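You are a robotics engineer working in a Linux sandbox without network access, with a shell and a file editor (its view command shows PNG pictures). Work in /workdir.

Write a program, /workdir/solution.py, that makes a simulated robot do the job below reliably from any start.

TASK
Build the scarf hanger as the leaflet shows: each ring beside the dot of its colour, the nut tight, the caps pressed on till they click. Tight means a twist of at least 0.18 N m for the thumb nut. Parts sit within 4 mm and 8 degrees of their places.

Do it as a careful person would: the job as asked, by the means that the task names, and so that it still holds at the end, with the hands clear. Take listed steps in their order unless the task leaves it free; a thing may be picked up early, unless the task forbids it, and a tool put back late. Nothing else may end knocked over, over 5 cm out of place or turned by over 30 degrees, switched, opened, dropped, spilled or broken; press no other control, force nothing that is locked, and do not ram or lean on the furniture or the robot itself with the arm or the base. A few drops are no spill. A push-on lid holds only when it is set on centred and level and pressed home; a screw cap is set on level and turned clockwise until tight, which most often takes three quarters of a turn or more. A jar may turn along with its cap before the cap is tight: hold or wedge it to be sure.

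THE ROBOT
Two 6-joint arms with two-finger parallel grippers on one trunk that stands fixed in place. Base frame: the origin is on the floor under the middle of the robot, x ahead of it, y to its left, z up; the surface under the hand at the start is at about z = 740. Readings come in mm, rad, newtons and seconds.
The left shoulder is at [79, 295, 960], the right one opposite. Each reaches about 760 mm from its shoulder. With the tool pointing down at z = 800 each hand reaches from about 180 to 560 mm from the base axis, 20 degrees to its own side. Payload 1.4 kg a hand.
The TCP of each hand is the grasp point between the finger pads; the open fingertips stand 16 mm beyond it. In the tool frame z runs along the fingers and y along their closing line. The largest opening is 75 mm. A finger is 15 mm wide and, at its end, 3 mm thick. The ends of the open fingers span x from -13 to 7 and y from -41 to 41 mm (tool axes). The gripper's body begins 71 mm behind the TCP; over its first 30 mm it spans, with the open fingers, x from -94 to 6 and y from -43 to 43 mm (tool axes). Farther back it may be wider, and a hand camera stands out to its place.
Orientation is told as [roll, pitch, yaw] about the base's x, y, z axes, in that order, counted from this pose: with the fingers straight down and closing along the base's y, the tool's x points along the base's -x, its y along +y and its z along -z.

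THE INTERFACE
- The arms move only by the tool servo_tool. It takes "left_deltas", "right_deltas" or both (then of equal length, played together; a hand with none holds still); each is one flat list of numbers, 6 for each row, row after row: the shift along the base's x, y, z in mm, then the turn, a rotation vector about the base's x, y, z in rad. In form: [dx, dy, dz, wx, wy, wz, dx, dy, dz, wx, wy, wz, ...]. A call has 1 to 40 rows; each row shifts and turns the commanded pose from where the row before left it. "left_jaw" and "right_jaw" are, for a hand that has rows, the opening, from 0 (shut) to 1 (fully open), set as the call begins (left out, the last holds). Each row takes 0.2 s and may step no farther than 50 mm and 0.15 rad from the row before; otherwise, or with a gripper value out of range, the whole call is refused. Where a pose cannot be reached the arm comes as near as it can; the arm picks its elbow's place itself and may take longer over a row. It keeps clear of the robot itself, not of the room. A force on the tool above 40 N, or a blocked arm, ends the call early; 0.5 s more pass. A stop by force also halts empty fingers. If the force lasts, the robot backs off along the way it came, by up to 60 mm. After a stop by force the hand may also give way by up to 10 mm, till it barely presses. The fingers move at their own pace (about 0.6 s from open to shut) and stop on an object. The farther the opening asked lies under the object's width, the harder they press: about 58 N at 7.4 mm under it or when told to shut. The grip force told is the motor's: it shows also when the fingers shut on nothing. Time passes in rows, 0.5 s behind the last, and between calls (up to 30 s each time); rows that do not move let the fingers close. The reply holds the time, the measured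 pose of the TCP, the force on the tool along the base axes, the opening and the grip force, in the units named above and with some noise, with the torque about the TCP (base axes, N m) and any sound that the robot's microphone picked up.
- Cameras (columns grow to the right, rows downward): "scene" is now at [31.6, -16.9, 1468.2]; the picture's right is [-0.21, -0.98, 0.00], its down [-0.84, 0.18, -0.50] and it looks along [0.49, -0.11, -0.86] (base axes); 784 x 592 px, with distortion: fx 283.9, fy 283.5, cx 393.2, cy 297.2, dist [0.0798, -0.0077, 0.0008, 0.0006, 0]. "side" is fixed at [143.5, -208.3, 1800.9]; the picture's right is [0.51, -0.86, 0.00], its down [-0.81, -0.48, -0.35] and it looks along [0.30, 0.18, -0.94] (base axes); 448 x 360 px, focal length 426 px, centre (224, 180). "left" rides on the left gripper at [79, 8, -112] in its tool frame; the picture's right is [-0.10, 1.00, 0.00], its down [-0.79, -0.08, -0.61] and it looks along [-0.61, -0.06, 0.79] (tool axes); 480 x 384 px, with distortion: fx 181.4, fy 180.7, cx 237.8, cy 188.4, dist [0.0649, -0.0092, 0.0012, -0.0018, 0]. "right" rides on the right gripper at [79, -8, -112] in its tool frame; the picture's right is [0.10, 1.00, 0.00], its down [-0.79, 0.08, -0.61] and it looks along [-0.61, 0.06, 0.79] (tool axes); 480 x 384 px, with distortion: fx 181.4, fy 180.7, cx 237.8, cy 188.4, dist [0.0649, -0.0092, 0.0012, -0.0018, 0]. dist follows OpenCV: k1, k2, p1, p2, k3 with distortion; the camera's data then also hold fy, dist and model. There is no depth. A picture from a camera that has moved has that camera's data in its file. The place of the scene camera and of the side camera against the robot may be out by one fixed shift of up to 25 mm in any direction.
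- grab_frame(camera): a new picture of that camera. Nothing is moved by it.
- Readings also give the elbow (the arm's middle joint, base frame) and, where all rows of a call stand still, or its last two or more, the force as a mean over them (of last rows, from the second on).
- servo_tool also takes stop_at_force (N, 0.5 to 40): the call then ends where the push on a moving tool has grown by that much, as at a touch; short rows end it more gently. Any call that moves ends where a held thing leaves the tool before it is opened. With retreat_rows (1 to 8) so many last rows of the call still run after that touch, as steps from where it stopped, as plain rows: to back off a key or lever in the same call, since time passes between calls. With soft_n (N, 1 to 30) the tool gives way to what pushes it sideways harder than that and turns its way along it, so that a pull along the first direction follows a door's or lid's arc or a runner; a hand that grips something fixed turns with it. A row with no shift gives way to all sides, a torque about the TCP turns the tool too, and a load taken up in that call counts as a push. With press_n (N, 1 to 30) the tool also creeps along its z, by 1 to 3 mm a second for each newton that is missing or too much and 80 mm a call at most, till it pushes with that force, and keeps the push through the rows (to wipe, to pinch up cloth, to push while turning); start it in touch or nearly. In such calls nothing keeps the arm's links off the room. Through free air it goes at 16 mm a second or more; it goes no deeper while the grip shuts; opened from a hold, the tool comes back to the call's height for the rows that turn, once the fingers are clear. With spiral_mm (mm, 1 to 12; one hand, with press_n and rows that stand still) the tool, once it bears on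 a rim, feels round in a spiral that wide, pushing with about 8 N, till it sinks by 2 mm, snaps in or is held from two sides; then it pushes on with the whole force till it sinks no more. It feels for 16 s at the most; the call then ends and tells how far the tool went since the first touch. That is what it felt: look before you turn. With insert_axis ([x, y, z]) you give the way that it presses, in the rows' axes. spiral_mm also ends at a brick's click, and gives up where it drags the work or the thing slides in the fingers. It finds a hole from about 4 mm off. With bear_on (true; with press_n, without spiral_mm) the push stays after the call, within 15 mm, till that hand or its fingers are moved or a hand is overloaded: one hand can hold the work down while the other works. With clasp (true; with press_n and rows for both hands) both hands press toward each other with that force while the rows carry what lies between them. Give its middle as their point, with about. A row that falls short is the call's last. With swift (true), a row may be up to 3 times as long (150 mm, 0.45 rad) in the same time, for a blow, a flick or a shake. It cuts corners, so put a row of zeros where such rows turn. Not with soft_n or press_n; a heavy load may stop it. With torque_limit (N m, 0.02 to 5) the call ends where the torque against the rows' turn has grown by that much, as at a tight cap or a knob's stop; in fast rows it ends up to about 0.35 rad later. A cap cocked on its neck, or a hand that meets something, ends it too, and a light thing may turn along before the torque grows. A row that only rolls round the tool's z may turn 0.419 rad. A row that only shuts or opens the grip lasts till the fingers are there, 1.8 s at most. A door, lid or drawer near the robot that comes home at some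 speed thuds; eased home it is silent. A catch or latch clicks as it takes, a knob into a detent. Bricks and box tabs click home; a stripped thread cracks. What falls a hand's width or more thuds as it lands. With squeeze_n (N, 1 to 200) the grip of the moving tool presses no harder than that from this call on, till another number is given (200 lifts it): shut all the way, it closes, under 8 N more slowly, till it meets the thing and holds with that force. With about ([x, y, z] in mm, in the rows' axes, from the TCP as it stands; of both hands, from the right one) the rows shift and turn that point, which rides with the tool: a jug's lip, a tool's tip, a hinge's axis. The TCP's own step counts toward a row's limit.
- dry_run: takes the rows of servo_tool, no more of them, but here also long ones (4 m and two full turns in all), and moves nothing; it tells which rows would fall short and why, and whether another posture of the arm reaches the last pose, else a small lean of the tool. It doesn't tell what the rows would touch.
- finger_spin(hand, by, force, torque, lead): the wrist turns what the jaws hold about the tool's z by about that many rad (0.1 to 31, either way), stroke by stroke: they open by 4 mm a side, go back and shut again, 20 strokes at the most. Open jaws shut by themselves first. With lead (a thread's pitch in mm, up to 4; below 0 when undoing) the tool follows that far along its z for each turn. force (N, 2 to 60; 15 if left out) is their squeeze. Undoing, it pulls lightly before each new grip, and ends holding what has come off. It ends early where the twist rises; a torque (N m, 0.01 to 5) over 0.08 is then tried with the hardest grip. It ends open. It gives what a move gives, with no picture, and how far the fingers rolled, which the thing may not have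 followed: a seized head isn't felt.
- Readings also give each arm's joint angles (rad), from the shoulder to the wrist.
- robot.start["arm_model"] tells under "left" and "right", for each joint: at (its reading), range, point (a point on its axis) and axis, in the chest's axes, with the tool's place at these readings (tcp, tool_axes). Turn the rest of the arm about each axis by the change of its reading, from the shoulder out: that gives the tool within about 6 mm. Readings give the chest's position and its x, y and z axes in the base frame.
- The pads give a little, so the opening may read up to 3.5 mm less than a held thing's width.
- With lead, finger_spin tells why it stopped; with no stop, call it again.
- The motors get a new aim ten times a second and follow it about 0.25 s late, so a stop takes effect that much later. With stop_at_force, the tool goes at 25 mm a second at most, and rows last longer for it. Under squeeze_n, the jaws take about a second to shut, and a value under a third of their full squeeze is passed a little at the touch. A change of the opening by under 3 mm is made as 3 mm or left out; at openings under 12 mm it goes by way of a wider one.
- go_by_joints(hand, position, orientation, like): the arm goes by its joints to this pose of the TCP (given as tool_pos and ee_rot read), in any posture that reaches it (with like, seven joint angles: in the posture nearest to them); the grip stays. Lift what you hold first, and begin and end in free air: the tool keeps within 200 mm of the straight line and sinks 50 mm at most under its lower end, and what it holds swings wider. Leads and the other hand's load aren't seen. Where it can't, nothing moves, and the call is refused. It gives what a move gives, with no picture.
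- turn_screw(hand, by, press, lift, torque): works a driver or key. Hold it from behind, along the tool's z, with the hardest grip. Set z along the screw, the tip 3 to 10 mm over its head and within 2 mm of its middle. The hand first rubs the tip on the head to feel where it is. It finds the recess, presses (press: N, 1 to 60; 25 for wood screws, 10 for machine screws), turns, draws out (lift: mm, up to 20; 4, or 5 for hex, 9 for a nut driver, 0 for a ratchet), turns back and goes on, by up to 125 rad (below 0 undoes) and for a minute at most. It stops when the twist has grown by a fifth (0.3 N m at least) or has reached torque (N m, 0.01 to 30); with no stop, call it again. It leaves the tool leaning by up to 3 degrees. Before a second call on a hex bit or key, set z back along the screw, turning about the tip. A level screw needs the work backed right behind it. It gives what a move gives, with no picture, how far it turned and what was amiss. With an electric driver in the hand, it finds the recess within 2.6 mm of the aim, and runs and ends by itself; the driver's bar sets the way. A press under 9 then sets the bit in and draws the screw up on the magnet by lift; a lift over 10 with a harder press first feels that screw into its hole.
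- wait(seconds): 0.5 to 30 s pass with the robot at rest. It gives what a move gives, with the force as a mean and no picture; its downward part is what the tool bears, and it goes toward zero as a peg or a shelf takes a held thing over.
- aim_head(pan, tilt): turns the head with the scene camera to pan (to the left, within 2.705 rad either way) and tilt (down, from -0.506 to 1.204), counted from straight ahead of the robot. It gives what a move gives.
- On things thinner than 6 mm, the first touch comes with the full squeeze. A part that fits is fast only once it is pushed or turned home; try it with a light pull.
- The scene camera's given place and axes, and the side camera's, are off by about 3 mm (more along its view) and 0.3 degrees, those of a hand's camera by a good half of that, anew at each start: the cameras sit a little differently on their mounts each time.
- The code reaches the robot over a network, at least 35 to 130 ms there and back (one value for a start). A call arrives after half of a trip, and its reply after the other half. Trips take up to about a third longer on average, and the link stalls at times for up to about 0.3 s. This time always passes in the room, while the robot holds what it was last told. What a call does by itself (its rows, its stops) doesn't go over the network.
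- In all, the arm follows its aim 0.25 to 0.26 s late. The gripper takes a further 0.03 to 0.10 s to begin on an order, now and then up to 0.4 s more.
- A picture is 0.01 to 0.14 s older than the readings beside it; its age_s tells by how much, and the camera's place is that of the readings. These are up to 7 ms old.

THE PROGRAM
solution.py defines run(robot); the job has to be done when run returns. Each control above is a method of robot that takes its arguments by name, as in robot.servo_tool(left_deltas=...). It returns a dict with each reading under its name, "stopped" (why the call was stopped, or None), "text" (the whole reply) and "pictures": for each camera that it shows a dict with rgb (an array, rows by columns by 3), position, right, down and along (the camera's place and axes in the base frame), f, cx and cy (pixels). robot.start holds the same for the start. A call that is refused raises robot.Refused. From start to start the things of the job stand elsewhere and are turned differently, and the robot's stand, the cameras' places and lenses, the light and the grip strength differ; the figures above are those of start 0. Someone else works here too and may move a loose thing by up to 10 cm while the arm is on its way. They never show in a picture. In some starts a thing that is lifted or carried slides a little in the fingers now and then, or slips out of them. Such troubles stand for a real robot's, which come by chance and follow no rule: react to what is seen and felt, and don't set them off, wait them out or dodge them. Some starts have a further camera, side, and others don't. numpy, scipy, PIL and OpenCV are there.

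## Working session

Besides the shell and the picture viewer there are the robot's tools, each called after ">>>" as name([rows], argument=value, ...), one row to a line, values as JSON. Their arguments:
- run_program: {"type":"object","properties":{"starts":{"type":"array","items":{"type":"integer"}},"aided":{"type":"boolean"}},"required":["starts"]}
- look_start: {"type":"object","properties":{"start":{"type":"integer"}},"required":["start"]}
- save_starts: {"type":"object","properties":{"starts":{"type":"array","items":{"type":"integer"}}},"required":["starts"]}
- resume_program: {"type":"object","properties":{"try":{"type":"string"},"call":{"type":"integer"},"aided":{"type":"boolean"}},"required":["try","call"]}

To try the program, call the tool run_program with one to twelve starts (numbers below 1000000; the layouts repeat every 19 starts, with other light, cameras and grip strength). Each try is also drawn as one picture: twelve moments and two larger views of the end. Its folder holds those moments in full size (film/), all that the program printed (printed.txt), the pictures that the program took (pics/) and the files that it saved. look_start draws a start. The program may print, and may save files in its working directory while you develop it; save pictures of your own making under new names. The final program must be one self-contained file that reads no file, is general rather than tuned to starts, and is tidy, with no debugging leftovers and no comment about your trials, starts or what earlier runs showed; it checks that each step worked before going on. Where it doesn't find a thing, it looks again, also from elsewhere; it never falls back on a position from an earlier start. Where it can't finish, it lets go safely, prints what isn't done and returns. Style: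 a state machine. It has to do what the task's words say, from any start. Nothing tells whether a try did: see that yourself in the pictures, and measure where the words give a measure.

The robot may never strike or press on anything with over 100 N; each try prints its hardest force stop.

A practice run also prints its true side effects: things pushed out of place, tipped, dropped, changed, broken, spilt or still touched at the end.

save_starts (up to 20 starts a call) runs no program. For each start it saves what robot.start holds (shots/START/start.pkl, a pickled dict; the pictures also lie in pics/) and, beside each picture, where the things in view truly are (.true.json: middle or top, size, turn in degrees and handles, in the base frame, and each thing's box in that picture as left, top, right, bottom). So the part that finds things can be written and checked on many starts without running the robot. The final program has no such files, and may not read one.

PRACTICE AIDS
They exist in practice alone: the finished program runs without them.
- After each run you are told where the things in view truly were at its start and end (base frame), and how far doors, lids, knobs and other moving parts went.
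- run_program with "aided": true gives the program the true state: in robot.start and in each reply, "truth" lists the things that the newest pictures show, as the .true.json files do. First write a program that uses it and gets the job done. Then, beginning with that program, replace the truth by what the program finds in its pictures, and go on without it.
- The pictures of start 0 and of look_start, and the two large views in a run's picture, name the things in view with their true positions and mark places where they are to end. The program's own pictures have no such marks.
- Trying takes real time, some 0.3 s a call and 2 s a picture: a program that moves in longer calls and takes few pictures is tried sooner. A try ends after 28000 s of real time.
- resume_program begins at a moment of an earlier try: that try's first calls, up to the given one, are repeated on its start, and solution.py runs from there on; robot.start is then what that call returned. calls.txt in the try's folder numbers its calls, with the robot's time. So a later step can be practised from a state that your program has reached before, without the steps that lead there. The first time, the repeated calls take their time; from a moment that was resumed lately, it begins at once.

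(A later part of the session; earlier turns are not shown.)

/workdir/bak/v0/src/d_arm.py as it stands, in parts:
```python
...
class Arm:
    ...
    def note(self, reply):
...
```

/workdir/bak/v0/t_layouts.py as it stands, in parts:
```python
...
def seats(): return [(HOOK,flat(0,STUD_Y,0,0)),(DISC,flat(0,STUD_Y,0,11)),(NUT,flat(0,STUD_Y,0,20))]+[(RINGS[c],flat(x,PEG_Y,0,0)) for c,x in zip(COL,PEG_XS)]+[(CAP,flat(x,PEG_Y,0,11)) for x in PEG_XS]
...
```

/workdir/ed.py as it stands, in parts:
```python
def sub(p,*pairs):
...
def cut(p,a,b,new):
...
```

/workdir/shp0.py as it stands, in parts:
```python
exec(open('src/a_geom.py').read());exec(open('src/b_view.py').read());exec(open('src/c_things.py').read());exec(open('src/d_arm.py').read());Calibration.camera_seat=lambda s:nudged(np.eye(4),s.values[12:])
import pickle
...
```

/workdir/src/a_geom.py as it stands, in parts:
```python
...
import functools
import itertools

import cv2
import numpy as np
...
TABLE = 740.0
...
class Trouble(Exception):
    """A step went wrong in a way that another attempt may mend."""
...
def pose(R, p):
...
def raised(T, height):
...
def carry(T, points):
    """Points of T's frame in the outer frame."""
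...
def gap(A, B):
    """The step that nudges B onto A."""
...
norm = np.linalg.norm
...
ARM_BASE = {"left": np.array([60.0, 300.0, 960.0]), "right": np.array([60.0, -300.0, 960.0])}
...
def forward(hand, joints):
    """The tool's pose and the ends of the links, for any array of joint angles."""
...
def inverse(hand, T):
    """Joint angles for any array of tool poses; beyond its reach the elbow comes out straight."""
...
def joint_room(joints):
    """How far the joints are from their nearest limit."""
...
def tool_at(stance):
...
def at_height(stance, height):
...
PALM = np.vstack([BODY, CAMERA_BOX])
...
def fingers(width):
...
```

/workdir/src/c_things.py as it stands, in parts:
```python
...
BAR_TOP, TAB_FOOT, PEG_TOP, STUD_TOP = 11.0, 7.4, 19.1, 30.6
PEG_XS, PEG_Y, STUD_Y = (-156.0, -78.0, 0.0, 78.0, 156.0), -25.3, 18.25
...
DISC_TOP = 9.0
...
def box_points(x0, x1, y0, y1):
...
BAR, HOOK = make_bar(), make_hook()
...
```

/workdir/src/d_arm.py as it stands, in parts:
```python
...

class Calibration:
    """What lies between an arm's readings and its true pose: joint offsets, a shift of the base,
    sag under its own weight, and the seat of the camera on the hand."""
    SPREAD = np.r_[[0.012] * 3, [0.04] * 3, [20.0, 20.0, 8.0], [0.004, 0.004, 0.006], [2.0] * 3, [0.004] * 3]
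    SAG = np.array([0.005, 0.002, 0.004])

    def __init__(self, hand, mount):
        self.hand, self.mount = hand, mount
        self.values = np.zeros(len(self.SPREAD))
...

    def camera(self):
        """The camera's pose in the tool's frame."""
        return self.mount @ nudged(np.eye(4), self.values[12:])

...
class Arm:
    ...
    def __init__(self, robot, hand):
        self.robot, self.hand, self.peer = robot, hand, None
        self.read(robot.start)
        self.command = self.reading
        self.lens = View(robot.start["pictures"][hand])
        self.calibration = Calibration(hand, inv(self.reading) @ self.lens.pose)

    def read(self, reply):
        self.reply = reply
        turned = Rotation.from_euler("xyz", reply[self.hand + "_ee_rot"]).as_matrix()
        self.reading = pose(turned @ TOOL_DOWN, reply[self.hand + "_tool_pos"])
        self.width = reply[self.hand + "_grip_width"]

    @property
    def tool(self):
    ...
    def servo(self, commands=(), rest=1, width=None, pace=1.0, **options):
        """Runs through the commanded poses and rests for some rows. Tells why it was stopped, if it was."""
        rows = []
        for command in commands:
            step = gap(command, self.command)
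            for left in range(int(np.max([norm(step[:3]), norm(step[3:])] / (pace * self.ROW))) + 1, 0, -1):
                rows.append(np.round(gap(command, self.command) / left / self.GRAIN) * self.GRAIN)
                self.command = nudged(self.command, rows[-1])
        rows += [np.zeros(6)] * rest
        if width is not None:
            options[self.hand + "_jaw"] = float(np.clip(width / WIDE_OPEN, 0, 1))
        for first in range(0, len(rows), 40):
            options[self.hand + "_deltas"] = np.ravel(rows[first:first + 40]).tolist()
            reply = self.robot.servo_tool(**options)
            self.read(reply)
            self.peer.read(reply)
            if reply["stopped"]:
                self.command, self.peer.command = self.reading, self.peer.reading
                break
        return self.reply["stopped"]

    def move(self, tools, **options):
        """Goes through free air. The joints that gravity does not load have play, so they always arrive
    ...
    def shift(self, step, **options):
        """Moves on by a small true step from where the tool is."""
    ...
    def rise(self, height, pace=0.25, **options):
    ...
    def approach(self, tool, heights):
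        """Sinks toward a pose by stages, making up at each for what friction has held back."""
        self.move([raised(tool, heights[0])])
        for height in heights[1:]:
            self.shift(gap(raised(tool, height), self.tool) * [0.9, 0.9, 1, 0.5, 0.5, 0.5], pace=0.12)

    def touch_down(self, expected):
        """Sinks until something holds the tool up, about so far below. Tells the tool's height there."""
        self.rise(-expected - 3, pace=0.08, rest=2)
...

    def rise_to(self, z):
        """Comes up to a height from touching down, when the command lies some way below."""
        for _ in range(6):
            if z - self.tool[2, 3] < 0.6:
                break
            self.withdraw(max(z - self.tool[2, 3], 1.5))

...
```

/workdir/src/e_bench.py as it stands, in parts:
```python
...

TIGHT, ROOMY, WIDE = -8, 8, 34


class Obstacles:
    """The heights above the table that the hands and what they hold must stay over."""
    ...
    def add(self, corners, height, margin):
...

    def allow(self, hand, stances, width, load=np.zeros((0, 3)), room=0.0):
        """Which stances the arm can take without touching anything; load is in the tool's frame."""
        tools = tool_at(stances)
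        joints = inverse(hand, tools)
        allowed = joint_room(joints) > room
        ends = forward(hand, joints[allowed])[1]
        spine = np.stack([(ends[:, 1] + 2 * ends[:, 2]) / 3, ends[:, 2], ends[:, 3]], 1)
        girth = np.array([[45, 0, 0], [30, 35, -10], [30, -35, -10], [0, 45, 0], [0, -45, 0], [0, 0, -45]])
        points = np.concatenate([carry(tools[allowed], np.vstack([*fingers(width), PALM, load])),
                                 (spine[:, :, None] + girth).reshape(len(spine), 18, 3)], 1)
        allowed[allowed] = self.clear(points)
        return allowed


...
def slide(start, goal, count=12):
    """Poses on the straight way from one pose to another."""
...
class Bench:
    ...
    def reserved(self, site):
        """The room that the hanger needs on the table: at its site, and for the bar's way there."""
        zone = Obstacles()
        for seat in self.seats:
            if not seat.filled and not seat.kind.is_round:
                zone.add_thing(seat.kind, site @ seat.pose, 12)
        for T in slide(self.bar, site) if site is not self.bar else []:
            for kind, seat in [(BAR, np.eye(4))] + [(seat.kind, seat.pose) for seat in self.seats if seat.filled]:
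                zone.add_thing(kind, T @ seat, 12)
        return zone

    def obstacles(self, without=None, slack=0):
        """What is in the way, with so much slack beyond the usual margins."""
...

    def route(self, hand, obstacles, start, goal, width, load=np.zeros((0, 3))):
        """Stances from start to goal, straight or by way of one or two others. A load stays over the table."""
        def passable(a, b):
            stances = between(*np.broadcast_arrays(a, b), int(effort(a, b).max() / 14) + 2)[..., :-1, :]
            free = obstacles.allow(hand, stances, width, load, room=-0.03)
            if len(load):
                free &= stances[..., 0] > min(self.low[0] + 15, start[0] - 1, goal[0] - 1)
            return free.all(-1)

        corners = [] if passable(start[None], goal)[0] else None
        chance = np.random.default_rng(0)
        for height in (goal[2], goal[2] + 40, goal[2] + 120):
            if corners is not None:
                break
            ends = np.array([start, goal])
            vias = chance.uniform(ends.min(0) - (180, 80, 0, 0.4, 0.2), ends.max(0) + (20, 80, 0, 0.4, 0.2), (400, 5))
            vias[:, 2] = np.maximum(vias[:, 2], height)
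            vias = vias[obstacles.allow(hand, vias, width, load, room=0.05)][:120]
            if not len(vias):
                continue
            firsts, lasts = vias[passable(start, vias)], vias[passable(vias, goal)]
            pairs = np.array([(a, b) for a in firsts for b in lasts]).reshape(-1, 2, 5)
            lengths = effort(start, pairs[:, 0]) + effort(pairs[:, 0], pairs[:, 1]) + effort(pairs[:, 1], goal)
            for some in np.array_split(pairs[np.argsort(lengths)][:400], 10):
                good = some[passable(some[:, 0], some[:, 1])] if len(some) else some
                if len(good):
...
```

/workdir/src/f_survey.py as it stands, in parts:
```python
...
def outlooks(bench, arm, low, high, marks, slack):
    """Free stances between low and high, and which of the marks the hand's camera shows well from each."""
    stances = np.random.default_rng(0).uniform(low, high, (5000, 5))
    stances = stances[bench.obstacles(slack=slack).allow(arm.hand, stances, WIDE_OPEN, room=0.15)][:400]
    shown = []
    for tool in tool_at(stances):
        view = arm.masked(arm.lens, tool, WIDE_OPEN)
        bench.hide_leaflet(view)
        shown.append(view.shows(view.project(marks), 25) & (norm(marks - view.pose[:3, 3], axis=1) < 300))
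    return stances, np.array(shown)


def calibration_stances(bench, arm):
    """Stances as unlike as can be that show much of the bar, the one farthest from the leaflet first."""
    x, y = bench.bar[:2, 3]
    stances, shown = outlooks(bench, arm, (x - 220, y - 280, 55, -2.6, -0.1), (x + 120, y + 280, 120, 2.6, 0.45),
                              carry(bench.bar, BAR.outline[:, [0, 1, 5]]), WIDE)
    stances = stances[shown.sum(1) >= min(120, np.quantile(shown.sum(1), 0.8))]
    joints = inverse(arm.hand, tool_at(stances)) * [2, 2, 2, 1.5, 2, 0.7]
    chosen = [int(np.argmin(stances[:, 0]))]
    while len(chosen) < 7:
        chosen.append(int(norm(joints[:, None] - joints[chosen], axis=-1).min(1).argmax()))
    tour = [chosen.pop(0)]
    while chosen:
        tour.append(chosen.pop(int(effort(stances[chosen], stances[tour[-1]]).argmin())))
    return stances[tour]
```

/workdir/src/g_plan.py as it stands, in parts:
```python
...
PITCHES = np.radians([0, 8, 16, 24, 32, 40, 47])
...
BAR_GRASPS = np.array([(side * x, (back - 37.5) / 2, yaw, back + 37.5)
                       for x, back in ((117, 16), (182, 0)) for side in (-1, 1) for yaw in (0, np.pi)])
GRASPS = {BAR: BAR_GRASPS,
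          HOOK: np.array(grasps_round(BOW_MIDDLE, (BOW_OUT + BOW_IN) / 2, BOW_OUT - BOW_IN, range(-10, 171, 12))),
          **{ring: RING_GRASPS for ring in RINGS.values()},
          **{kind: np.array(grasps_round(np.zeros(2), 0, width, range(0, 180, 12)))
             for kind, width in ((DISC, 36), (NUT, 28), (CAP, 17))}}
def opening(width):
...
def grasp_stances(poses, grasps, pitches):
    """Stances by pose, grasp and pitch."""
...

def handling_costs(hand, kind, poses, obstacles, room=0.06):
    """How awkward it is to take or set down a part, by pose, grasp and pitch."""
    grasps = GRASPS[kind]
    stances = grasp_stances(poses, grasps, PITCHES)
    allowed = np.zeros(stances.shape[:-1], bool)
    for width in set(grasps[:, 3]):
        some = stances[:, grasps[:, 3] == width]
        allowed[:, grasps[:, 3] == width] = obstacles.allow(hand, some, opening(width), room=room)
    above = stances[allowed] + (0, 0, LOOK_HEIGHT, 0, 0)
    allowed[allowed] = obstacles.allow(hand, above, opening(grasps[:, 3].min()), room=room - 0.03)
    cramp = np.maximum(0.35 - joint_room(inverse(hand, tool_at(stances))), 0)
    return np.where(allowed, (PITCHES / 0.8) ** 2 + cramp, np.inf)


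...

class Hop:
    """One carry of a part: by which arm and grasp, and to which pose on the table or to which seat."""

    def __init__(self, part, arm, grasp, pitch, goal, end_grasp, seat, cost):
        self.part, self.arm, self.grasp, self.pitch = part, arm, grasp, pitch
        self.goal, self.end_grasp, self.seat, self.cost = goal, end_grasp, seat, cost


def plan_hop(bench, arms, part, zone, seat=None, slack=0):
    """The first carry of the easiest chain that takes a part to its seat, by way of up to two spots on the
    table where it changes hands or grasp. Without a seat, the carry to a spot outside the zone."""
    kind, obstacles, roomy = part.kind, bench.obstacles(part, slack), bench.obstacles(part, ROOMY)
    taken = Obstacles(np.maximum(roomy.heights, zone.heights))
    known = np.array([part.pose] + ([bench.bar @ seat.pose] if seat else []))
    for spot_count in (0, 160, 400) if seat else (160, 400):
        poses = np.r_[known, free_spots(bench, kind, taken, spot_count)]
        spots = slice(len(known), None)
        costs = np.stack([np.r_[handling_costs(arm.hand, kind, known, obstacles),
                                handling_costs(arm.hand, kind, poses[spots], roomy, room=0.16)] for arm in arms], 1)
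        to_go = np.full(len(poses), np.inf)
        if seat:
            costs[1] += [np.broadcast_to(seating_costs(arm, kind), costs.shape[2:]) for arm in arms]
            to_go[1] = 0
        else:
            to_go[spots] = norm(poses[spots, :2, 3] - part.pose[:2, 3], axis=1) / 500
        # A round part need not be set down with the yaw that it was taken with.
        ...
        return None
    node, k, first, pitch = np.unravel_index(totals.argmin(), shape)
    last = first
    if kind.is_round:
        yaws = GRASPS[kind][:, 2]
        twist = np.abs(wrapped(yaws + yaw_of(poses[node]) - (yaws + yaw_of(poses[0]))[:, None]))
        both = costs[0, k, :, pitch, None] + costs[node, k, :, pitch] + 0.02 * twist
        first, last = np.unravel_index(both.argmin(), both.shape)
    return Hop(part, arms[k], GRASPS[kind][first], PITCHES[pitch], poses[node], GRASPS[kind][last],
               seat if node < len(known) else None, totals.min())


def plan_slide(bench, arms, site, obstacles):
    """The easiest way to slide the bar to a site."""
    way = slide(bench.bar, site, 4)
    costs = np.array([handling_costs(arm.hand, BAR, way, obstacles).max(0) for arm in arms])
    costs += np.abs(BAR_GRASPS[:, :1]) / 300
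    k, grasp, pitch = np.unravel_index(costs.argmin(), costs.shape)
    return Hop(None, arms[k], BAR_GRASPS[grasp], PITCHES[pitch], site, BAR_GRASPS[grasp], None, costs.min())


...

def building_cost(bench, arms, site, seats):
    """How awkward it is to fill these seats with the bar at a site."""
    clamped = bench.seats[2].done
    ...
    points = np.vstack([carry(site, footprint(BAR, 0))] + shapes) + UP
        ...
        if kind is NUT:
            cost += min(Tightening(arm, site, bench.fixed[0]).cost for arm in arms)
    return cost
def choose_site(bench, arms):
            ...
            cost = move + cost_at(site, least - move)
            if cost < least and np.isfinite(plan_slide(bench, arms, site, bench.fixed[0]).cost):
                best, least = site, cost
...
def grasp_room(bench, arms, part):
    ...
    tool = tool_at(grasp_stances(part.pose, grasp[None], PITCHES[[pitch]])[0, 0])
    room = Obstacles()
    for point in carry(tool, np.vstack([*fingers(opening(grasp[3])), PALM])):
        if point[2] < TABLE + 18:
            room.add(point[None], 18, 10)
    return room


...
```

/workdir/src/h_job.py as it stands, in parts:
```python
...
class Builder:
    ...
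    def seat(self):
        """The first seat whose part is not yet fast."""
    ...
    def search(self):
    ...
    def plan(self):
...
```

```bash
cd /workdir && cat devtail.py xa.py build.py off.py t_site.py ed.py; ls; ls runs
```

```text
# ======== DEV
import pickle, time, base64, zlib, traceback
np.set_printoptions(precision=2, suppress=True, linewidth=190)
_N=[0];QUIET={'  touch','cand','  lag','bar','  stage'}
def checkpoint(b):
    if b.bench: save_state(b)
    print('==',getattr(b.robot,'n',0)+getattr(b.robot,'base',0),b.state.name,'%.0fs'%b.arms[0].reply['time'],'real %.0f'%(time.time()-_T0))
_T0=time.time()
def overlay(view, fits, tag, k=2):
    im=cv2.resize(np.clip(view.rgb[...,::-1]*110,0,255).astype(np.uint8),None,fx=k,fy=k,interpolation=cv2.INTER_CUBIC)
    im[cv2.resize(view.hidden,None,fx=k,fy=k,interpolation=cv2.INTER_NEAREST)>0,0]+=20
    for f in fits:
        P,_=silhouette(f._outline,f.pose,view.pose[:3,3])
        for u,a,s in zip(view.project(P),f.agree,f.seen):
            if s: cv2.circle(im,tuple(np.round((u+.5)*k-.5).astype(int).tolist()),0,(0,255,0) if a else (0,0,255),-1)
    _N[0]+=1;cv2.imwrite('o%03d_%s.jpg'%(_N[0],tag.replace(' ','_')),im,[1,92,cv2.IMWRITE_JPEG_SAMPLING_FACTOR,cv2.IMWRITE_JPEG_SAMPLING_FACTOR_444])
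_fi=Fit.__init__
def _fi2(self,view,outline,*a,**k):
    self._outline=outline;_fi(self,view,outline,*a,**k)
Fit.__init__=_fi2
def fs(f): return 'n%d/%.2f p%s r%s sw%.2f'%(f.count,f.share,f.pose[:3,3],np.degrees(Rotation.from_matrix(f.pose[:3,:3]).as_euler('xyz')),f.swell)
def note(tag,*a):
    fits=[x for x in a if isinstance(x,Fit)];views=[x for x in a if isinstance(x,View)]
    if tag not in QUIET: print(tag,*[fs(x) if isinstance(x,Fit) else ('%.2f'%x if isinstance(x,float) else x) for x in a if not isinstance(x,View)])
    if views and tag!='cand': overlay(views[0],fits,tag)

KINDS={k.name:k for k in [HOOK,DISC,NUT,CAP,BAR,*RINGS.values()]}
class _P(pickle.Pickler):
    def persistent_id(s,o):
        if isinstance(o,Kind): return o.name
        if isinstance(o,State): return '@s'+o.name
        if o is s.robot: return '@robot'
        if isinstance(o,type) and o.__module__==__name__: return '@c'+o.__name__
        if isinstance(o,type(note)) and o.__module__==__name__: return '@c'+o.__name__
    def reducer_override(s,o):
        if type(o).__module__==__name__ and not isinstance(o,type): return _new,(type(o),),o.__dict__
        return NotImplemented
def _new(c): return object.__new__(c)
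class _U(pickle.Unpickler):
    def persistent_load(s,i): return s.robot if i=='@robot' else State[i[2:]] if i[:2]=='@s' else globals()[i[2:]] if i[:2]=='@c' else KINDS[i]
def save_state(b,name=None):
    n=getattr(b.robot,'n',0)+getattr(b.robot,'base',0)
    with open(name or 's%d.pkl'%n,'wb') as f:
        p=_P(f);p.robot=b.robot;fx=b.bench.fixed;b.bench.fixed=None;p.dump((n,{k:v for k,v in b.__dict__.items() if not callable(v)}));b.bench.fixed=fx

def load_state(robot,name):
    u=_U(open(name,'rb'));u.robot=robot;n,d=u.load();robot.base=n;b=_new(Builder);b.__dict__.update(d)
    b.bench.fixed={m:b.bench.furniture(16+m) for m in (-8,0,8,34)};return b
def tr(a,name):
    return [(t['centre'],t.get('yaw')) for t in a.reply.get('truth',[]) if t['name']==name]
LIMIT=[1800,2700]
class Recorder:
    def __init__(s,robot):
        s.robot=robot;s.start=robot.start;s.Refused=robot.Refused;s.base=0;s.t0=time.time();s.f=open('calls.pkl','wb');pickle.dump(dict(robot.start),s.f);s.n=0
    def __getattr__(s,name):
        def call(**k):
            if s.n>LIMIT[0] or time.time()-s.t0>LIMIT[1]: print('WATCHDOG');raise SystemExit
            r=getattr(s.robot,name)(**k);s.n+=1;pickle.dump((name,k,dict(r)),s.f);s.f.flush()
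            for l in r['text'].split('\n'):
                if not l.startswith(('time','left_','right_','left j','right j','chest','head pan','taken','truth')): print('  TEXT',s.n+s.base,l[:160])
            return r
        return call
class Replay:
    class Refused(Exception): pass
    def __init__(s,path,skip=0):
        s.f=open(path,'rb');s.start=pickle.load(s.f);s.n=0;s.base=0
        for _ in range(skip): pickle.load(s.f)
    def __getattr__(s,name):
        def call(**k):
            n,kk,r=pickle.load(s.f);s.n+=1
            if n!=name: raise EOFError('diverged at %d %s %s'%(s.n,n,name))
            return r
        return call
def cap_experiment(b, goal):
    hold, arm, lift = b.hold, b.hold.arm, b.seat.lift
    depth = lambda: goal[2,3] + lift - hold.pose[2,3]
    F = lambda: np.array(arm.reply[arm.hand+'_mean force'])
    arm.servo(rest=3); note('C0', depth(), F())
    clicked = 0
    for k in range(18):
        stop = arm.rise(-2 if k < 4 else -4, pace=0.06, rest=2)
        note('C', k, depth(), gap(hold.pose, goal)[:2], np.degrees(gap(hold.pose, goal)[3:5]), F(), arm.width, arm.reading[2,3]-arm.command[2,3])
        if k == 3:
            goal = b.sight_seat(); note('Cdepth', depth())
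        if clicked or stop: break
        if 'click' in arm.reply['text']: clicked = 1
        if arm.push > 33: break
    goal = b.sight_seat(); note('Cdepth', depth(), clicked)
    arm.rise_to(arm.tool[2, 3] + 0.7)
    b.release(arm)
    seat = b.seat
    seat.filled = True
    view = b.look(arm)
    bar = b.sight_bar(view)
    fit = best_fit(view, seat.kind.outline, bar @ seat.pose, np.array([0.5, 0.5, 3, 0.04, 0.04, 0.04]))
    note("SEATED", seat.kind.name, fit, view, gap(inv(bar) @ fit.pose, seat.pose))
    seat.done = True; b.setbacks = 0
    return State.SURVEY
def run(robot):
    try: Builder(Recorder(robot)).run()
    except Exception: traceback.print_exc(file=__import__('sys').stdout)
    print('\n'*3)
import sys,glob
s=''.join(open(f).read() for f in sorted(glob.glob('/workdir/src/*.py')))
s+=open('/workdir/devtail.py').read()
for f in sys.argv[1:]: s+=open(f).read()
open('/workdir/solution.py','w').write(s);compile(s,'solution.py','exec')
"""python3 off.py RUN_DIR CALL STATE [nstates]: replay from a checkpoint with current sources"""
import sys,glob,os
for f in sorted(glob.glob('/workdir/src/*.py'))+['/workdir/devtail.py']: exec(compile(open(f).read(),f,'exec'))
def resume(d,n,state=None):
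    d=os.path.abspath(d);first=min(int(os.path.basename(f)[1:-4]) for f in glob.glob(d+'/s[0-9]*.pkl'));first=first if first>10 else 0
    b=load_state(Replay(d+'/calls.pkl',n-first),d+'/s%d.pkl'%n)
    if state: b.state=State[state]
    return b
def checkpoint(b): print('==',b.state.name)
if __name__=='__main__':
    b=resume(sys.argv[1],int(sys.argv[2]),sys.argv[3]);os.system('rm -rf /workdir/tmp/rp');os.makedirs('/workdir/tmp/rp');os.chdir('/workdir/tmp/rp')
    try:
        for _ in range(int(sys.argv[4])): checkpoint(b);b.state=getattr(b,b.state.name.lower())()
    except (EOFError,Trouble) as e: print('END',e)
exec(open('/workdir/t_layouts.py').read().split("if __name__")[0])
ims=[];QUIET.add('site')
for s in map(int,sys.argv[1:]) if sys.argv[1:] else range(19):
    B=layout(s);be=B.bench;t0=time.time();o=str(s)
    def do(ps,zone,t=None):
        global o
        o+=' '+('' if t else '-')+ps[0].kind.name[0]
        for _ in range(6):
            try: h=plan_fetch(be,B.arms,ps,zone,t)
            except Trouble: o+='XX';be.parts.remove(ps[0]);return
            o+='%s%s%d'%('' if h.part in ps else '!',h.arm.hand[0].upper(),round(np.degrees(h.pitch)))
            h.part.pose=h.goal
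            if h.seat: be.parts.remove(h.part);return
            if not t and h.part in ps: return
        o+='LOOP'
    for i,t in enumerate(be.seats):
        if i in (0,3):
            site=choose_site(be,B.arms);zone=be.reserved(site)
            if i==3: im=draw(be,[(BAR,site)]+[(t.kind,site@t.pose) for t in be.seats[:8]]);cv2.putText(im,str(s),(5,20),0,.7,(0,0,0),2);ims.append(im[:300])
            for p in [p for p in be.parts if lies_in(zone,p)]: do([p],zone)
            if site is not be.bar: g=gap(site,be.bar);o+=' [%d,%d,%d]%.1f'%(g[0],g[1],np.degrees(g[5]),plan_slide(be,B.arms,site,be.obstacles(BAR)).cost)
            be.bar=site
        ps=[p for p in be.parts if p.kind is t.kind]
        if ps: do(ps,be.reserved(be.bar),t)
        t.filled=t.done=True
        if t.kind is NUT: o+='(%.1f)'%min(Tightening(a,be.bar,be.obstacles()).cost for a in B.arms)
    print(o,'%.0fs'%(time.time()-t0),flush=True)
import mont;mont.mont(ims,"/workdir/tmp/site%d.png"%len(ims),4,.8)
def sub(p,*pairs):
    p='/workdir/'+p;s=open(p).read()
    for a,b in pairs:
        assert s.count(a)==1,(p,a,s.count(a))
        s=s.replace(a,b)
    open(p,'w').write(s)
def cut(p,a,b,new):
    p='/workdir/'+p;s=open(p).read();assert s.count(a)==1,(a,s.count(a));i=s.index(a);j=s.index(b,i+1) if b else len(s)
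    open(p,'w').write(s[:i]+new+s[j:])
bak
build.py
col2.py
colours.py
dev.py
devtail.py
ds.py
dump.py
ed.py
exp1.py
exp_base.py
exp_cal.py
fing.py
fit2.py
fit3.py
fit4.py
fitbar.py
kin.py
mont.py
montage.py
off.py
pics
rp.py
runs
shots
shp0.py
shp1.py
shp2.py
solution.py
src
start0
t1.py
t2.py
t3.py
t4.py
t5.py
t6.py
t7.py
t7h.py
t8.py
t9.py
t_back.py
t_back2.py
t_cal.py
t_cal2.py
t_fric.py
t_layouts.py
t_search.py
t_site.py
t_survey.py
tmp
x1.py
x2.py
x3.py
x4.py
x5.py
x6.py
x7.py
xa.py
002_start10
003_start10
004_start10
004_start14
005_start14
006_start0
007_start0
007_start14
008_start0
009_start0
010_start0
011_start0
012_start0
013_start14
013_start4
014_start14
014_start4
015_start4
016_start4
017_start4
018_start4
019_start4
020_start4
021_start4
022_start4
023_start4
024_start4
024_start7
025_start20
025_start23
025_start26
025_start27
```

```bash
cd /workdir && grep -n "TIGHTEN" runs/025_start26/printed.txt | head; awk '/TIGHTEN/{f=1} f{print; n++} n>45{exit}' runs/025_start26/printed.txt | cut -c1-170; echo ------; awk '/TIGHTEN/{f=1} f{print; n++} n>32{exit}' runs/025_start20/printed.txt | cut -c1-150
```

```text
136:== 173 TIGHTEN 301s real 225
177:== 288 TIGHTEN 616s real 556
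186:== 303 TIGHTEN 660s real 585
== 173 TIGHTEN 301s real 225
stroke [393.19  17.85  22.89  -2.59  -0.01] 0.07 6.77 0.00
stroke [394.89  17.85  20.54  -2.59   0.  ] 0.04 6.22 0.00
stroke [396.16  18.34  22.5   -2.59   0.  ] 0.05 5.91 0.00
stroke [397.63  18.44  21.07  -2.59   0.  ] 0.02 5.14 0.00
stroke [398.67  18.99  21.13  -2.59   0.  ] 0.04 5.38 0.00
stroke [399.4   18.68  20.82  -2.59   0.01] 0.02 4.67 0.00
stroke [402.46  19.04  19.86  -2.59  -0.  ] 0.04 4.23 0.00
stroke [403.65  19.55  21.95  -2.59   0.  ] 0.02 4.51 0.00
stroke [403.7   18.58  21.15  -2.59   0.  ] 0.02 4.15 0.00
  TEXT 238 stopped in row 32 (left hand): the torque grew by the amount asked; the commanded pose is now the measured one
stroke [406.21  20.05  21.29  -2.49   0.  ] 0.03 7.10 0.12
twist [406.33  19.92  20.04   1.15   0.  ] 0.08 7.62
twist [407.59  19.41  20.31   1.09   0.01] 0.16 7.10
twist [409.6   18.63  20.4    1.02   0.01] 0.19 7.11
twist [410.92  18.11  20.68   0.96   0.  ] 0.17 6.82
twist [411.74  17.67  20.79   0.89   0.01] 0.19 6.55
twist [412.05  18.49  20.53   0.82   0.01] 0.21 6.78
twist [412.17  18.87  20.58   0.74   0.01] 0.17 6.98
twist [412.16  18.97  20.66   0.66   0.01] 0.09 6.26
twist [412.97  19.15  20.69   0.59   0.02] 0.03 4.79
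twist [408.84  21.7   20.35   0.51   0.01] 0.06 4.52
stroke [408.62  21.62  20.5    0.52   0.01] -0.02 4.70 0.06
  TEXT 261 stopped in row 2 (left hand): the torque grew by the amount asked; the commanded pose is now the measured one
stroke [410.3   19.07  21.79   1.17   0.  ] 0.01 1.00 0.12
twist [410.19  21.21  23.18   1.14   0.  ] 0.12 1.65
twist [410.69  20.72  22.95   1.07  -0.  ] 0.08 1.41
twist [411.18  20.27  22.93   0.99  -0.  ] 0.05 1.43
twist [410.56  20.98  22.95   0.92  -0.  ] 0.01 1.67
twist [410.88  20.65  22.89   0.86  -0.  ] 0.03 1.04
twist [410.87  21.19  22.88   0.78  -0.  ] 0.04 1.51
twist [411.18  20.8   23.03   0.72  -0.  ] 0.05 1.62
twist [411.78  20.5   23.07   0.65  -0.  ] 0.08 1.58
twist [411.48  20.83  23.06   0.58  -0.  ] 0.05 1.31
twist [412.2   20.69  22.88   0.51  -0.  ] -0.01 1.39
stroke [412.2   20.59  22.88   0.51  -0.  ] 0.04 1.25 -0.01
Trying to turn the nut tight: the bar is not where it was.
== 281 RECOVER 595s real 545
== 285 SURVEY 601s real 548
survey n144/0.77 p[398.36  32.88 741.83] r[  -0.03   -0.48 -132.9 ] sw-0.12 ['pi', 'or', 'gr', 'bl', 'pu', 'ca', 'ca', 'ca', 'ca', 'ca']
== 288 PLAN 616s real 556
== 288 TIGHTEN 616s real 556
  TEXT 295 left hand out of reach, approached as far as the arm can: row 25 (row 25: the arm would meet the other arm; short by 4.0 mm and 0.0 rad)
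  TEXT 297 left hand out of reach, approached as far as the arm can: row 1 (row 1: the arm would meet the other arm; short by 8.0 mm and 0.0 rad)
Trying to turn the nut tight: the fingers did not close on the nut.
== 298 RECOVER 642s real 572
------
== 258 TIGHTEN 478s real 348
stroke [404.79  -7.62  23.34  -2.59  -0.01] 0.03 10.74 0.00
stroke [406.51  -6.28  23.98  -2.59  -0.01] 0.05 9.37 0.00
stroke [407.19  -5.49  21.89  -2.59  -0.01] 0.06 8.83 0.00
stroke [409.38  -4.9   21.48  -2.59  -0.  ] 0.02 8.49 0.00
stroke [410.57  -4.42  22.44  -2.6   -0.  ] 0.04 7.72 0.00
stroke [412.95  -4.88  22.18  -2.6   -0.  ] -0.01 7.55 0.00
stroke [414.53  -3.77  22.99  -2.59   0.  ] 0.05 7.18 0.00
stroke [415.65  -4.06  22.96  -2.6    0.  ] 0.03 7.20 0.00
stroke [416.59  -3.88  22.21  -2.6    0.01] 0.00 6.81 0.00
stroke [416.76  -3.89  22.54  -2.6    0.01] 0.01 6.69 0.00
  TEXT 329 stopped in row 3 (left hand): the torque grew by the amount asked; the commanded pose is now the measured one
stroke [419.01  -2.97  21.71   1.01   0.01] 0.06 10.20 0.12
twist [416.43  -3.29  21.47   1.14  -0.  ] 0.07 5.09
twist [417.38  -3.43  21.38   1.08  -0.  ] 0.10 5.59
twist [419.13  -4.4   21.37   1.01  -0.  ] 0.15 5.25
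twist [420.61  -5.2   21.86   0.95   0.  ] 0.14 5.40
twist [422.12  -5.45  22.11   0.88   0.  ] 0.17 5.82
twist [423.03  -5.52  21.57   0.82   0.  ] 0.27 5.23
twist [423.93  -5.99  21.94   0.76   0.  ] 0.29 5.57
twist [426.02  -6.64  21.98   0.69   0.01] 0.35 5.66
twist [426.61  -6.49  22.37   0.62   0.01] 0.29 5.89
twist [422.    -4.85  21.21   0.51   0.  ] 0.02 1.46
stroke [422.21  -4.94  21.29   0.51   0.01] 0.01 1.61 0.02
  TEXT 352 stopped in row 5 (left hand): the torque grew by the amount asked; the commanded pose is now the measured one
stroke [422.37  -1.58  22.06   0.76  -0.  ] 0.01 9.00 0.12
twist [420.37  -0.68  21.25   1.15   0.  ] 0.09 8.72
twist [420.03  -0.3   21.1    1.07   0.  ] 0.05 8.80
twist [419.96  -0.83  21.28   0.99   0.  ] 0.00 9.07
twist [420.02  -0.8   21.21   0.93   0.  ] 0.04 8.97
twist [420.01  -0.03  21.22   0.86   0.  ] 0.10 8.65
twist [418.98   0.41  21.69   0.8    0.  ] 0.13 8.87
twist [416.8    2.16  21.88   0.75  -0.01] 0.28 8.56
```

View /workdir/start0/pics/000_scene.png

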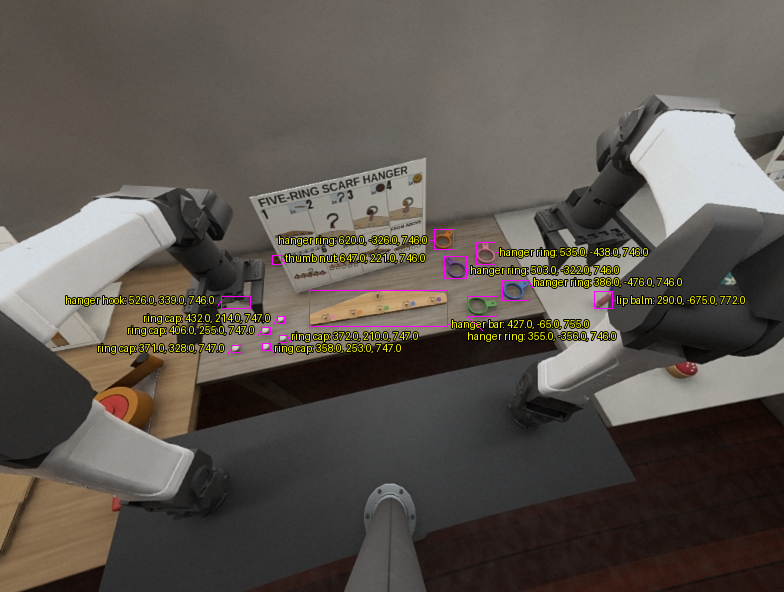

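```bash
cd /workdir && for r in 024_start4 024_start7 025_start20 025_start23 025_start26 025_start27; do echo $r; awk '/^HOP/{k=$2 $3} /^(SUNK|TWISTED|DEPTH|DOWN|Cdepth)/{ if (k ~ /thumb|clamp|^cap/) print "  ",k, $0}' runs/$r/printed.txt | cut -c1-110 | head -14; done; cat ds.py dump.py
```

```text
024_start4
   clampdisc SUNK 0 5.87 [ 0.05 -1.34] 0.57
   clampdisc DOWN [ 0.17 -1.54 -1.54  0.   -0.01  0.  ] 2.99
   thumbnut SUNK 0 1.81 [ 0.68 -1.21] 1.55
   thumbnut TWISTED 6.63 [-0.21  0.25] -0.10
024_start7
025_start20
   clampdisc SUNK 0 2.56 [ 0.01 -0.06] 0.90
   clampdisc TWISTED 10.68 [ 0.3  -1.58] -0.68
   clampdisc DEPTH 10.99 [-0.11 -0.45]
   clampdisc DOWN [ 0.07  0.62 -0.26 -0.02 -0.01  0.  ] 1.23
   thumbnut SUNK 0 4.42 [-0.31 -0.12] 1.50
   thumbnut DEPTH 4.43 [-0.14  0.08]
   capleft Cdepth 4.69
   capleft Cdepth 10.43 0
   capleft Cdepth 5.36
   capleft Cdepth 8.13 0
   capleft Cdepth 3.91
   capleft Cdepth 8.13 0
   capleft Cdepth 4.63
   capleft Cdepth 7.95 0
025_start23
   clampdisc SUNK 0 6.73 [-0.75  0.04] 0.59
   clampdisc DEPTH 6.63 [-0.96 -0.2 ]
   clampdisc DOWN [-0.54 -0.91  0.32 -0.    0.   -0.  ] 3.72
   thumbnut SUNK 0 5.45 [-0.75 -0.04] 2.63
   thumbnut DEPTH 5.22 [-0.3  -0.66]
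025_start26
   clampdisc SUNK 0 0.20 [ 0.1  -0.64] 4.98
   clampdisc TWISTED 6.67 [-1.06 -0.79] 0.30
   clampdisc DEPTH 6.82 [-0.57  0.65]
   clampdisc DOWN [ 0.02  0.49 -0.02 -0.    0.01  0.  ] 3.48
   thumbnut SUNK 0 1.59 [ 0.4  -1.19] 0.86
   thumbnut TWISTED 5.05 [-1.86 -0.14] -0.28
   thumbnut DEPTH 5.27 [-0.73 -0.91]
025_start27
   clampdisc SUNK 0 3.60 [ 0.55 -0.27] 0.66
   clampdisc DEPTH 3.34 [ 0.33 -0.22]
   clampdisc DOWN [ 0.45 -1.22 -0.42  0.   -0.01  0.  ] 3.71
   thumbnut SUNK 0 -4.61 [ 0.2  -0.15] 7.02
   thumbnut TWISTED 0.74 [-1.16 -0.79] 5.78
   thumbnut DEPTH 0.27 [-1.79 -0.92]
import sys,glob,os
for f in sorted(glob.glob('/workdir/src/*.py'))+['/workdir/devtail.py']: exec(compile(open(f).read(),f,'exec'))
def load(pred):
    out=[]
    for f in sorted(glob.glob('/workdir/tmp/ds/*.pkl')):
        for e in pickle.load(open(f,'rb')):
            if pred(e):
                v=object.__new__(View);v.__dict__.update(e['view']);v.rgb=v.rgb.astype(np.float32);e['view']=v;out.append(e)
    return out
def crop(view,fits,centre,half=40,k=5,gain=110,label=''):
    u,v=np.round(view.project(centre)).astype(int)
    M=np.array([[k,0,k*(half-u)+(k-1)/2],[0,k,k*(half-v)+(k-1)/2]],float)
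    im=cv2.warpAffine(np.clip(view.rgb[...,::-1]*gain,0,255).astype(np.uint8),M,(2*half*k,2*half*k),flags=cv2.INTER_CUBIC)
    for f in fits:
        P,_=silhouette(f._outline,f.pose,view.pose[:3,3])
        for p,a,s in zip(view.project(P),f.agree,f.seen):
            if s: cv2.circle(im,tuple(np.round(M@np.r_[p,1]).astype(int).tolist()),1,(0,255,0) if a else (0,0,255),-1)
    cv2.putText(im,label,(3,14),0,0.5,(0,255,255),1)
    return im
from mont import mont
"""dump the best_fit problems of PICK and MOUNT states of a run"""
import sys
src=open(sys.argv[1]+'/solution.py').read() if len(sys.argv)>2 else open('/workdir/solution.py').read()
exec(compile(src,'solution','exec'))
import glob,os,copy
d=os.path.abspath(sys.argv[1]);os.chdir('/workdir/tmp/rp')
calls=[];f=open(d+'/calls.pkl','rb');start=pickle.load(f)
offs=[]
while True:
    p=f.tell()
    try: pickle.load(f)
    except EOFError: break
    offs.append(p)
out=[];cur={}
_bf=best_fit
def best_fit(view,outline,expected,spread,tries=6):
    fit=_bf(view,outline,expected,spread,tries)
    who=sys._getframe(1).f_code.co_name
    if who!='fit_bar':
        fr=sys._getframe(1).f_locals
        kind=fr['self'].kind if who=='fitted' else fr['kind'] if who=='pick' else fr['seat'].kind
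        v=dict(view.__dict__);v['rgb']=v['rgb'].astype(np.float16);v['hidden']=v['hidden'].copy()
        out.append(dict(run=os.path.basename(d),who=who if who!='fitted' else sys._getframe(2).f_code.co_name,kind=kind.name,view=v,shift=(kind.outline-outline)[0,:2],expected=expected,spread=np.array(spread),pose=fit.pose,share=fit.share,call=cur['b'].robot.n+cur['b'].robot.base,state=cur['n']))
    return fit
def note(*a): pass
for n in sorted(int(os.path.basename(x)[1:-4]) for x in glob.glob(d+'/s[0-9]*.pkl')):
    r=Replay(d+'/calls.pkl')
    if n>=len(offs): continue
    r.f.seek(offs[n]);b=load_state(r,d+'/s%d.pkl'%n);cur.update(b=b,n=n)
    if b.state.name in('PICK','MOUNT'):
        try: getattr(b,b.state.name.lower())()
        except (Trouble,EOFError) as e: print(n,e)
pickle.dump(out,open('/workdir/tmp/ds/%s.pkl'%os.path.basename(d),'wb'));print(len(out))
```

```bash
cd /workdir && cat > tmp/e1.py <<'EOF'
import sys;sys.path.insert(0,'/workdir')
from ed import *
sub('src/d_arm.py',
('''    def camera(self):
        """The camera's pose''','''    def joints_for(self, tools):
        """About the joint readings at which the tool truly has these poses."""
        return inverse(self.hand, tools - pose(np.zeros((3, 3)), self.values[6:9])) - self.values[:6]

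    def camera(self):
        """The camera's pose'''),
('''        self.robot, self.hand, self.peer = robot, hand, None
''','''        self.robot, self.hand, self.peer, self.clicks = robot, hand, None, 0
'''),
('''        self.width = reply[self.hand + "_grip_width"]
''','''        self.width = reply[self.hand + "_grip_width"]
        self.clicks += bool(re.search("heard.*(click|snap)", reply["text"]))
'''),
('''            if reply["stopped"]:
                self.command, self.peer.command = self.reading, self.peer.reading
                break
''','''            if reply["stopped"]:
                self.peer.command = self.peer.reading
            if reply["stopped"] or "out of reach" in reply["text"]:
                self.command = self.reading
                break
'''),
('''            self.shift(gap(raised(tool, height), self.tool) * [0.9, 0.9, 1, 0.5, 0.5, 0.5], pace=0.12)
''','''            self.shift(gap(raised(tool, height), self.tool) * [0.9, 0.9, 1, 0.5, 0.5, 0.5], pace=0.12)
        if norm(gap(tool, self.tool)[:2]) > 5:
            raise Trouble(f"the {self.hand} hand does not get to its place")
'''),
('''    def rise_to(self, z):''','''    def press_home(self):
        """Bears down ever harder until there is a click. Tells whether there was one."""
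        clicks = self.clicks
        for _ in range(14):
            stopped = self.rise(-5, pace=0.08, rest=2)
            note("  press", self.stance[2], self.push, self.reading[2, 3] - self.command[2, 3])
            if self.clicks > clicks or stopped or self.push > FIRM_PUSH:
                break
        return self.clicks > clicks

    def rise_to(self, z):'''),
('''class Calibration:''','''FIRM_PUSH = 30.0


class Calibration:'''),
)
sub('src/a_geom.py',('import itertools\n','import itertools\nimport re\n'))
sub('src/e_bench.py',
('''    def allow(self, hand, stances, width, load=np.zeros((0, 3)), room=0.0):''','''    def allow(self, arm, stances, width, load=NO_LOAD, room=0.0):'''),
('''        joints = inverse(hand, tools)
        allowed = joint_room(joints) > room
        ends = forward(hand, joints[allowed])[1]
''','''        joints = arm.calibration.joints_for(tools)
        allowed = (joint_room(joints) > room) & (np.abs(stances[..., 3]) < 3.05)
        bare_tools, ends = forward(arm.hand, joints[allowed])
        ends = ends + (tools[allowed] - bare_tools)[:, None, :3, 3]
'''),
('TIGHT, ROOMY, WIDE = -8, 8, 34\n','TIGHT, ROOMY, WIDE = -8, 8, 34\nNO_LOAD = np.zeros((0, 3))\n'),
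('def route(self, hand, obstacles, start, goal, width, load=np.zeros((0, 3))):','def route(self, arm, obstacles, goal, width, load):'),
('''        """Stances from start to goal, straight or by way of one or two others. A load stays over the table."""
''','''        """Stances that lead to the goal, straight or by way of one or two others. A load stays over the table."""
        start = arm.stance

'''),
('obstacles.allow(hand, stances, width, load, room=-0.03)','obstacles.allow(arm, stances, width, load, room=-0.03)'),
('obstacles.allow(hand, vias, width, load, room=0.05)','obstacles.allow(arm, vias, width, load, room=0.05)'),
('''        for T in slide(self.bar, site) if site is not self.bar else []:''','''        for x in () if self.seats[2].done else (-182, 182):
            zone.add(carry(site, np.c_[box_points(x - 10, x + 10, -52, 14), np.zeros(4)]), BAR_TOP, 6)
        for T in slide(self.bar, site) if site is not self.bar else []:'''),
)
sub('src/f_survey.py',
('allow(arm.hand, stances','allow(arm, stances'),
('inverse(arm.hand, tool_at(stances))','arm.calibration.joints_for(tool_at(stances))'))
s=open('/workdir/src/g_plan.py').read()
s=s.replace('handling_costs(arm.hand,','handling_costs(arm,').replace('def handling_costs(hand,','def handling_costs(arm,').replace('obstacles.allow(hand,','obstacles.allow(arm,')
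s=s.replace('joint_room(inverse(hand, tool_at(stances))), 0)','joint_room(arm.calibration.joints_for(tool_at(stances))), 0)')
open('/workdir/src/g_plan.py','w').write(s)
cut('src/g_plan.py','class Hop:','def plan_hop','''class Grasp:
    """How an arm takes a thing: where in the thing's frame, across what width, and how it leans."""

    def __init__(self, arm, kind, index, pitch):
        self.arm, self.kind, self.spot, self.pitch = arm, kind, GRASPS[kind][index], PITCHES[pitch]
        self.width = self.spot[3]

    def stance(self, lying, lift=0.0):
        return grasp_stances(lying, self.spot[None], [self.pitch])[0, 0] + (0, 0, lift, 0, 0)


def easiest(arms, kind, costs):
    """The grasp with the least of the costs by arm, grasp and pitch; None where none is possible."""
    k, index, pitch = np.unravel_index(np.argmin(costs), np.shape(costs))
    return Grasp(arms[k], kind, index, pitch) if np.isfinite(np.min(costs)) else None


class Hop:
    """One carry of a part, to a pose on the table or to its seat."""

    def __init__(self, part, grasp, goal, end_grasp, seat, cost):
        self.part, self.grasp, self.goal, self.end_grasp, self.seat, self.cost = part, grasp, goal, end_grasp, seat, cost


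''')
sub('src/g_plan.py',
('''    return Hop(part, arms[k], GRASPS[kind][first], PITCHES[pitch], poses[node], GRASPS[kind][last],
''','''    return Hop(part, Grasp(arms[k], kind, first, pitch), poses[node], Grasp(arms[k], kind, last, pitch),
'''))
cut('src/g_plan.py','def plan_slide','def building_cost','''def sliding_grasp(bench, arms, site, obstacles):
    """The easiest grasp by which to slide the bar to a site."""
    costs = np.array([handling_costs(arm, BAR, slide(bench.bar, site, 4), obstacles).max(0) for arm in arms])
    return easiest(arms, BAR, costs + np.abs(BAR_GRASPS[:, :1]) / 300)


SPIN_RADIUS, NUT_GRIP_HEIGHT, NUT_OPENING = 116.0, BAR_TOP + DISC_TOP + 3, 42.0


def longest_stroke(arm, stud, obstacles):
    """The widest range of yaws through which a hand can turn over the stud."""
    yaws = np.arange(-3.1, 3.1, 0.1)
    stances = np.stack(np.broadcast_arrays(*stud[:2], NUT_GRIP_HEIGHT, yaws, 0.0), -1)
    free = (obstacles.allow(arm, stances, NUT_OPENING, room=0.1)
            & obstacles.allow(arm, at_height(stances, 50), NUT_OPENING, room=0.03))
    runs = np.flatnonzero(np.diff(np.r_[0, free, 0])).reshape(-1, 2)
    first, end = max(runs, key=np.diff, default=(0, 1))
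    return yaws[first], yaws[end - 1]


def steadying_costs(arm, bar, stud, obstacles):
    """How awkward it is, by grasp and pitch, to hold the near end of the bar clear of the hand at the nut."""
    stances = grasp_stances(bar, BAR_GRASPS, PITCHES)
    apart = norm(carry(tool_at(stances), PALM)[..., :2] - stud[:2], axis=-1).min(-1) - SPIN_RADIUS
    possible = (apart > 42) & ((stances[..., 1] - stud[1]) * ARM_BASE[arm.hand][1] > 0)
    return np.where(possible, handling_costs(arm, BAR, bar[None], obstacles)[0] + np.maximum(56 - apart, 0) / 20, np.inf)


class Tightening:
    """How one arm turns the nut, from the high yaw to the low one, while its peer holds the bar."""

    def __init__(self, arm, bar, obstacles):
        self.arm, self.stud = arm, carry(bar, [[0, STUD_Y, 0]])[0]
        self.low, self.high = longest_stroke(arm, self.stud, obstacles)
        costs = steadying_costs(arm.peer, bar, self.stud, obstacles)
        self.steadying = easiest([arm.peer], BAR, costs[None])
        self.cost = 4 / (self.high - self.low) - 1.5 + costs.min() if self.high - self.low > 0.8 else np.inf


def plan_tightening(arms, bar, obstacles):
    return min((Tightening(arm, bar, obstacles) for arm in arms), key=lambda plan: plan.cost)


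''')
sub('src/g_plan.py',
('min(Tightening(arm, site, bench.fixed[0]).cost for arm in arms)','plan_tightening(arms, site, bench.fixed[0]).cost'),
('np.isfinite(plan_slide(bench, arms, site, bench.fixed[0]).cost)','sliding_grasp(bench, arms, site, bench.fixed[0])'),
)
cut('src/g_plan.py','    costs = np.array([handling_costs(arm, part.kind, part.pose[None]','    return room','''    room = Obstacles()
    grasp = easiest(arms, part.kind, [handling_costs(arm, part.kind, part.pose[None], bench.fixed[TIGHT])[0] for arm in arms])
    for point in carry(tool_at(grasp.stance(part.pose)), np.vstack([*fingers(opening(grasp.width)), PALM])) if grasp else []:
        if point[2] < TABLE + 18:
            room.add(point[None], 18, 10)
''')
EOF
python3 tmp/e1.py && grep -n "hand" src/g_plan.py | head -20; cat t_layouts.py | head -30
```

```text
39:def handling_costs(arm, kind, poses, obstacles, room=0.06):
87:    nearer, farther = np.sort([norm(places[:, :2] - ARM_BASE[hand][:2], axis=1) for hand in HANDS], 0)
120:    table where it changes hands or grasp. Without a seat, the carry to a spot outside the zone."""
127:        costs = np.stack([np.r_[handling_costs(arm, kind, known, obstacles),
128:                                handling_costs(arm, kind, poses[spots], roomy, room=0.16)] for arm in arms], 1)
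158:    costs = np.array([handling_costs(arm, BAR, slide(bench.bar, site, 4), obstacles).max(0) for arm in arms])
166:    """The widest range of yaws through which a hand can turn over the stud."""
177:    """How awkward it is, by grasp and pitch, to hold the near end of the bar clear of the hand at the nut."""
180:    possible = (apart > 42) & ((stances[..., 1] - stud[1]) * ARM_BASE[arm.hand][1] > 0)
181:    return np.where(possible, handling_costs(arm, BAR, bar[None], obstacles)[0] + np.maximum(56 - apart, 0) / 20, np.inf)
210:        costs = [handling_costs(arm, kind, poses, bench.fixed[0]) + seating_costs(arm, kind) for arm in arms]
246:    """The room on the table that a hand would need to take a part if nothing else lay near."""
248:    grasp = easiest(arms, part.kind, [handling_costs(arm, part.kind, part.pose[None], bench.fixed[TIGHT])[0] for arm in arms])
257:    That may be to take away a part that lies in the hand's way."""
268:    raise Trouble(f"no hand can bring the {parts[0].kind.name} to its place")
import glob,json,os,sys
for f in sorted(glob.glob('/workdir/src/*.py')): exec(compile(open(f).read(),f,'exec'))
exec(open('/workdir/devtail.py').read())
def truth(s):
    T={}
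    for f in sorted(glob.glob(f'/workdir/shots/{s}/pics/*.true.json')):
        for t in json.load(open(f))['things']:
            if 'centre' in t: T[(t['name'],tuple(t['centre']))]=t
    return list(T.values())
COL=list(COLOURS)
def layout(s):
    d=pickle.load(open(f'/workdir/shots/{s}/start.pkl','rb'));tr=truth(s);fn=f'/workdir/tmp/lay{s}.pkl'
    b=[t for t in tr if t['name']=='hanger bar'][0];tb=flat(*b['centre'][:2],np.radians(b['yaw']))
    lo,hi,lf,cs=pickle.load(open(fn,'rb'));ys=[t['centre'][1] for t in tr if t['name'] in('hanger ring','hanger hook','ring cap','thumb nut','clamp disc')]
    if abs(hi[1]-lo[1]-935)>25: c=(max(ys)+min(ys))/2;lo[1]=c-467;hi[1]=c+467
    class R: start=d
    B=Builder(R);B.bench=Bench(tb,COL,lo,hi,lf);cs=iter(cs)
    for t in tr:
        k={'hanger hook':HOOK,'clamp disc':DISC,'thumb nut':NUT,'ring cap':CAP}.get(t['name']) or (RINGS[next(cs)] if t['name']=='hanger ring' else None)
        if k: B.bench.parts.append(Part(k,flat(*t['centre'][:2],np.radians(t['yaw']))@flat(0,{HOOK:-43}.get(k,0 if k.is_round else 31),0,0)))
    return B
def draw(bench,extra=()):
    im=np.full((330,560,3),255,np.uint8);px=lambda P:np.round(np.c_[280-np.asarray(P)[:,1]*.42,350-np.asarray(P)[:,0]*.42]).astype(np.int32)
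    cv2.polylines(im,[px(box_points(bench.low[0],bench.high[0],bench.low[1],bench.high[1]))],True,(0,0,0))
    cv2.fillPoly(im,[px(carry(bench.leaflet,np.c_[box_points(-210,210,0,115),np.zeros(4)]))],(200,200,200))
    for h in HANDS: cv2.circle(im,tuple(px([ARM_BASE[h]])[0].tolist()),int(500*.42),(200,220,200))
    C={'pink':(200,120,255),'orange':(0,140,255),'green':(0,170,0),'blue':(255,80,0),'purple':(160,0,130)}
    for k,T,fill in [(BAR,bench.bar,1)]+[(p.kind,p.pose,1) for p in bench.parts]+[(k,T,0) for k,T in extra]:
        for pc in k.pieces:
            c=C.get(k.name.split()[0],(90,160,200) if k is BAR else (60,60,60));P=[px(carry(T,np.c_[pc,np.zeros(len(pc))]))]
```

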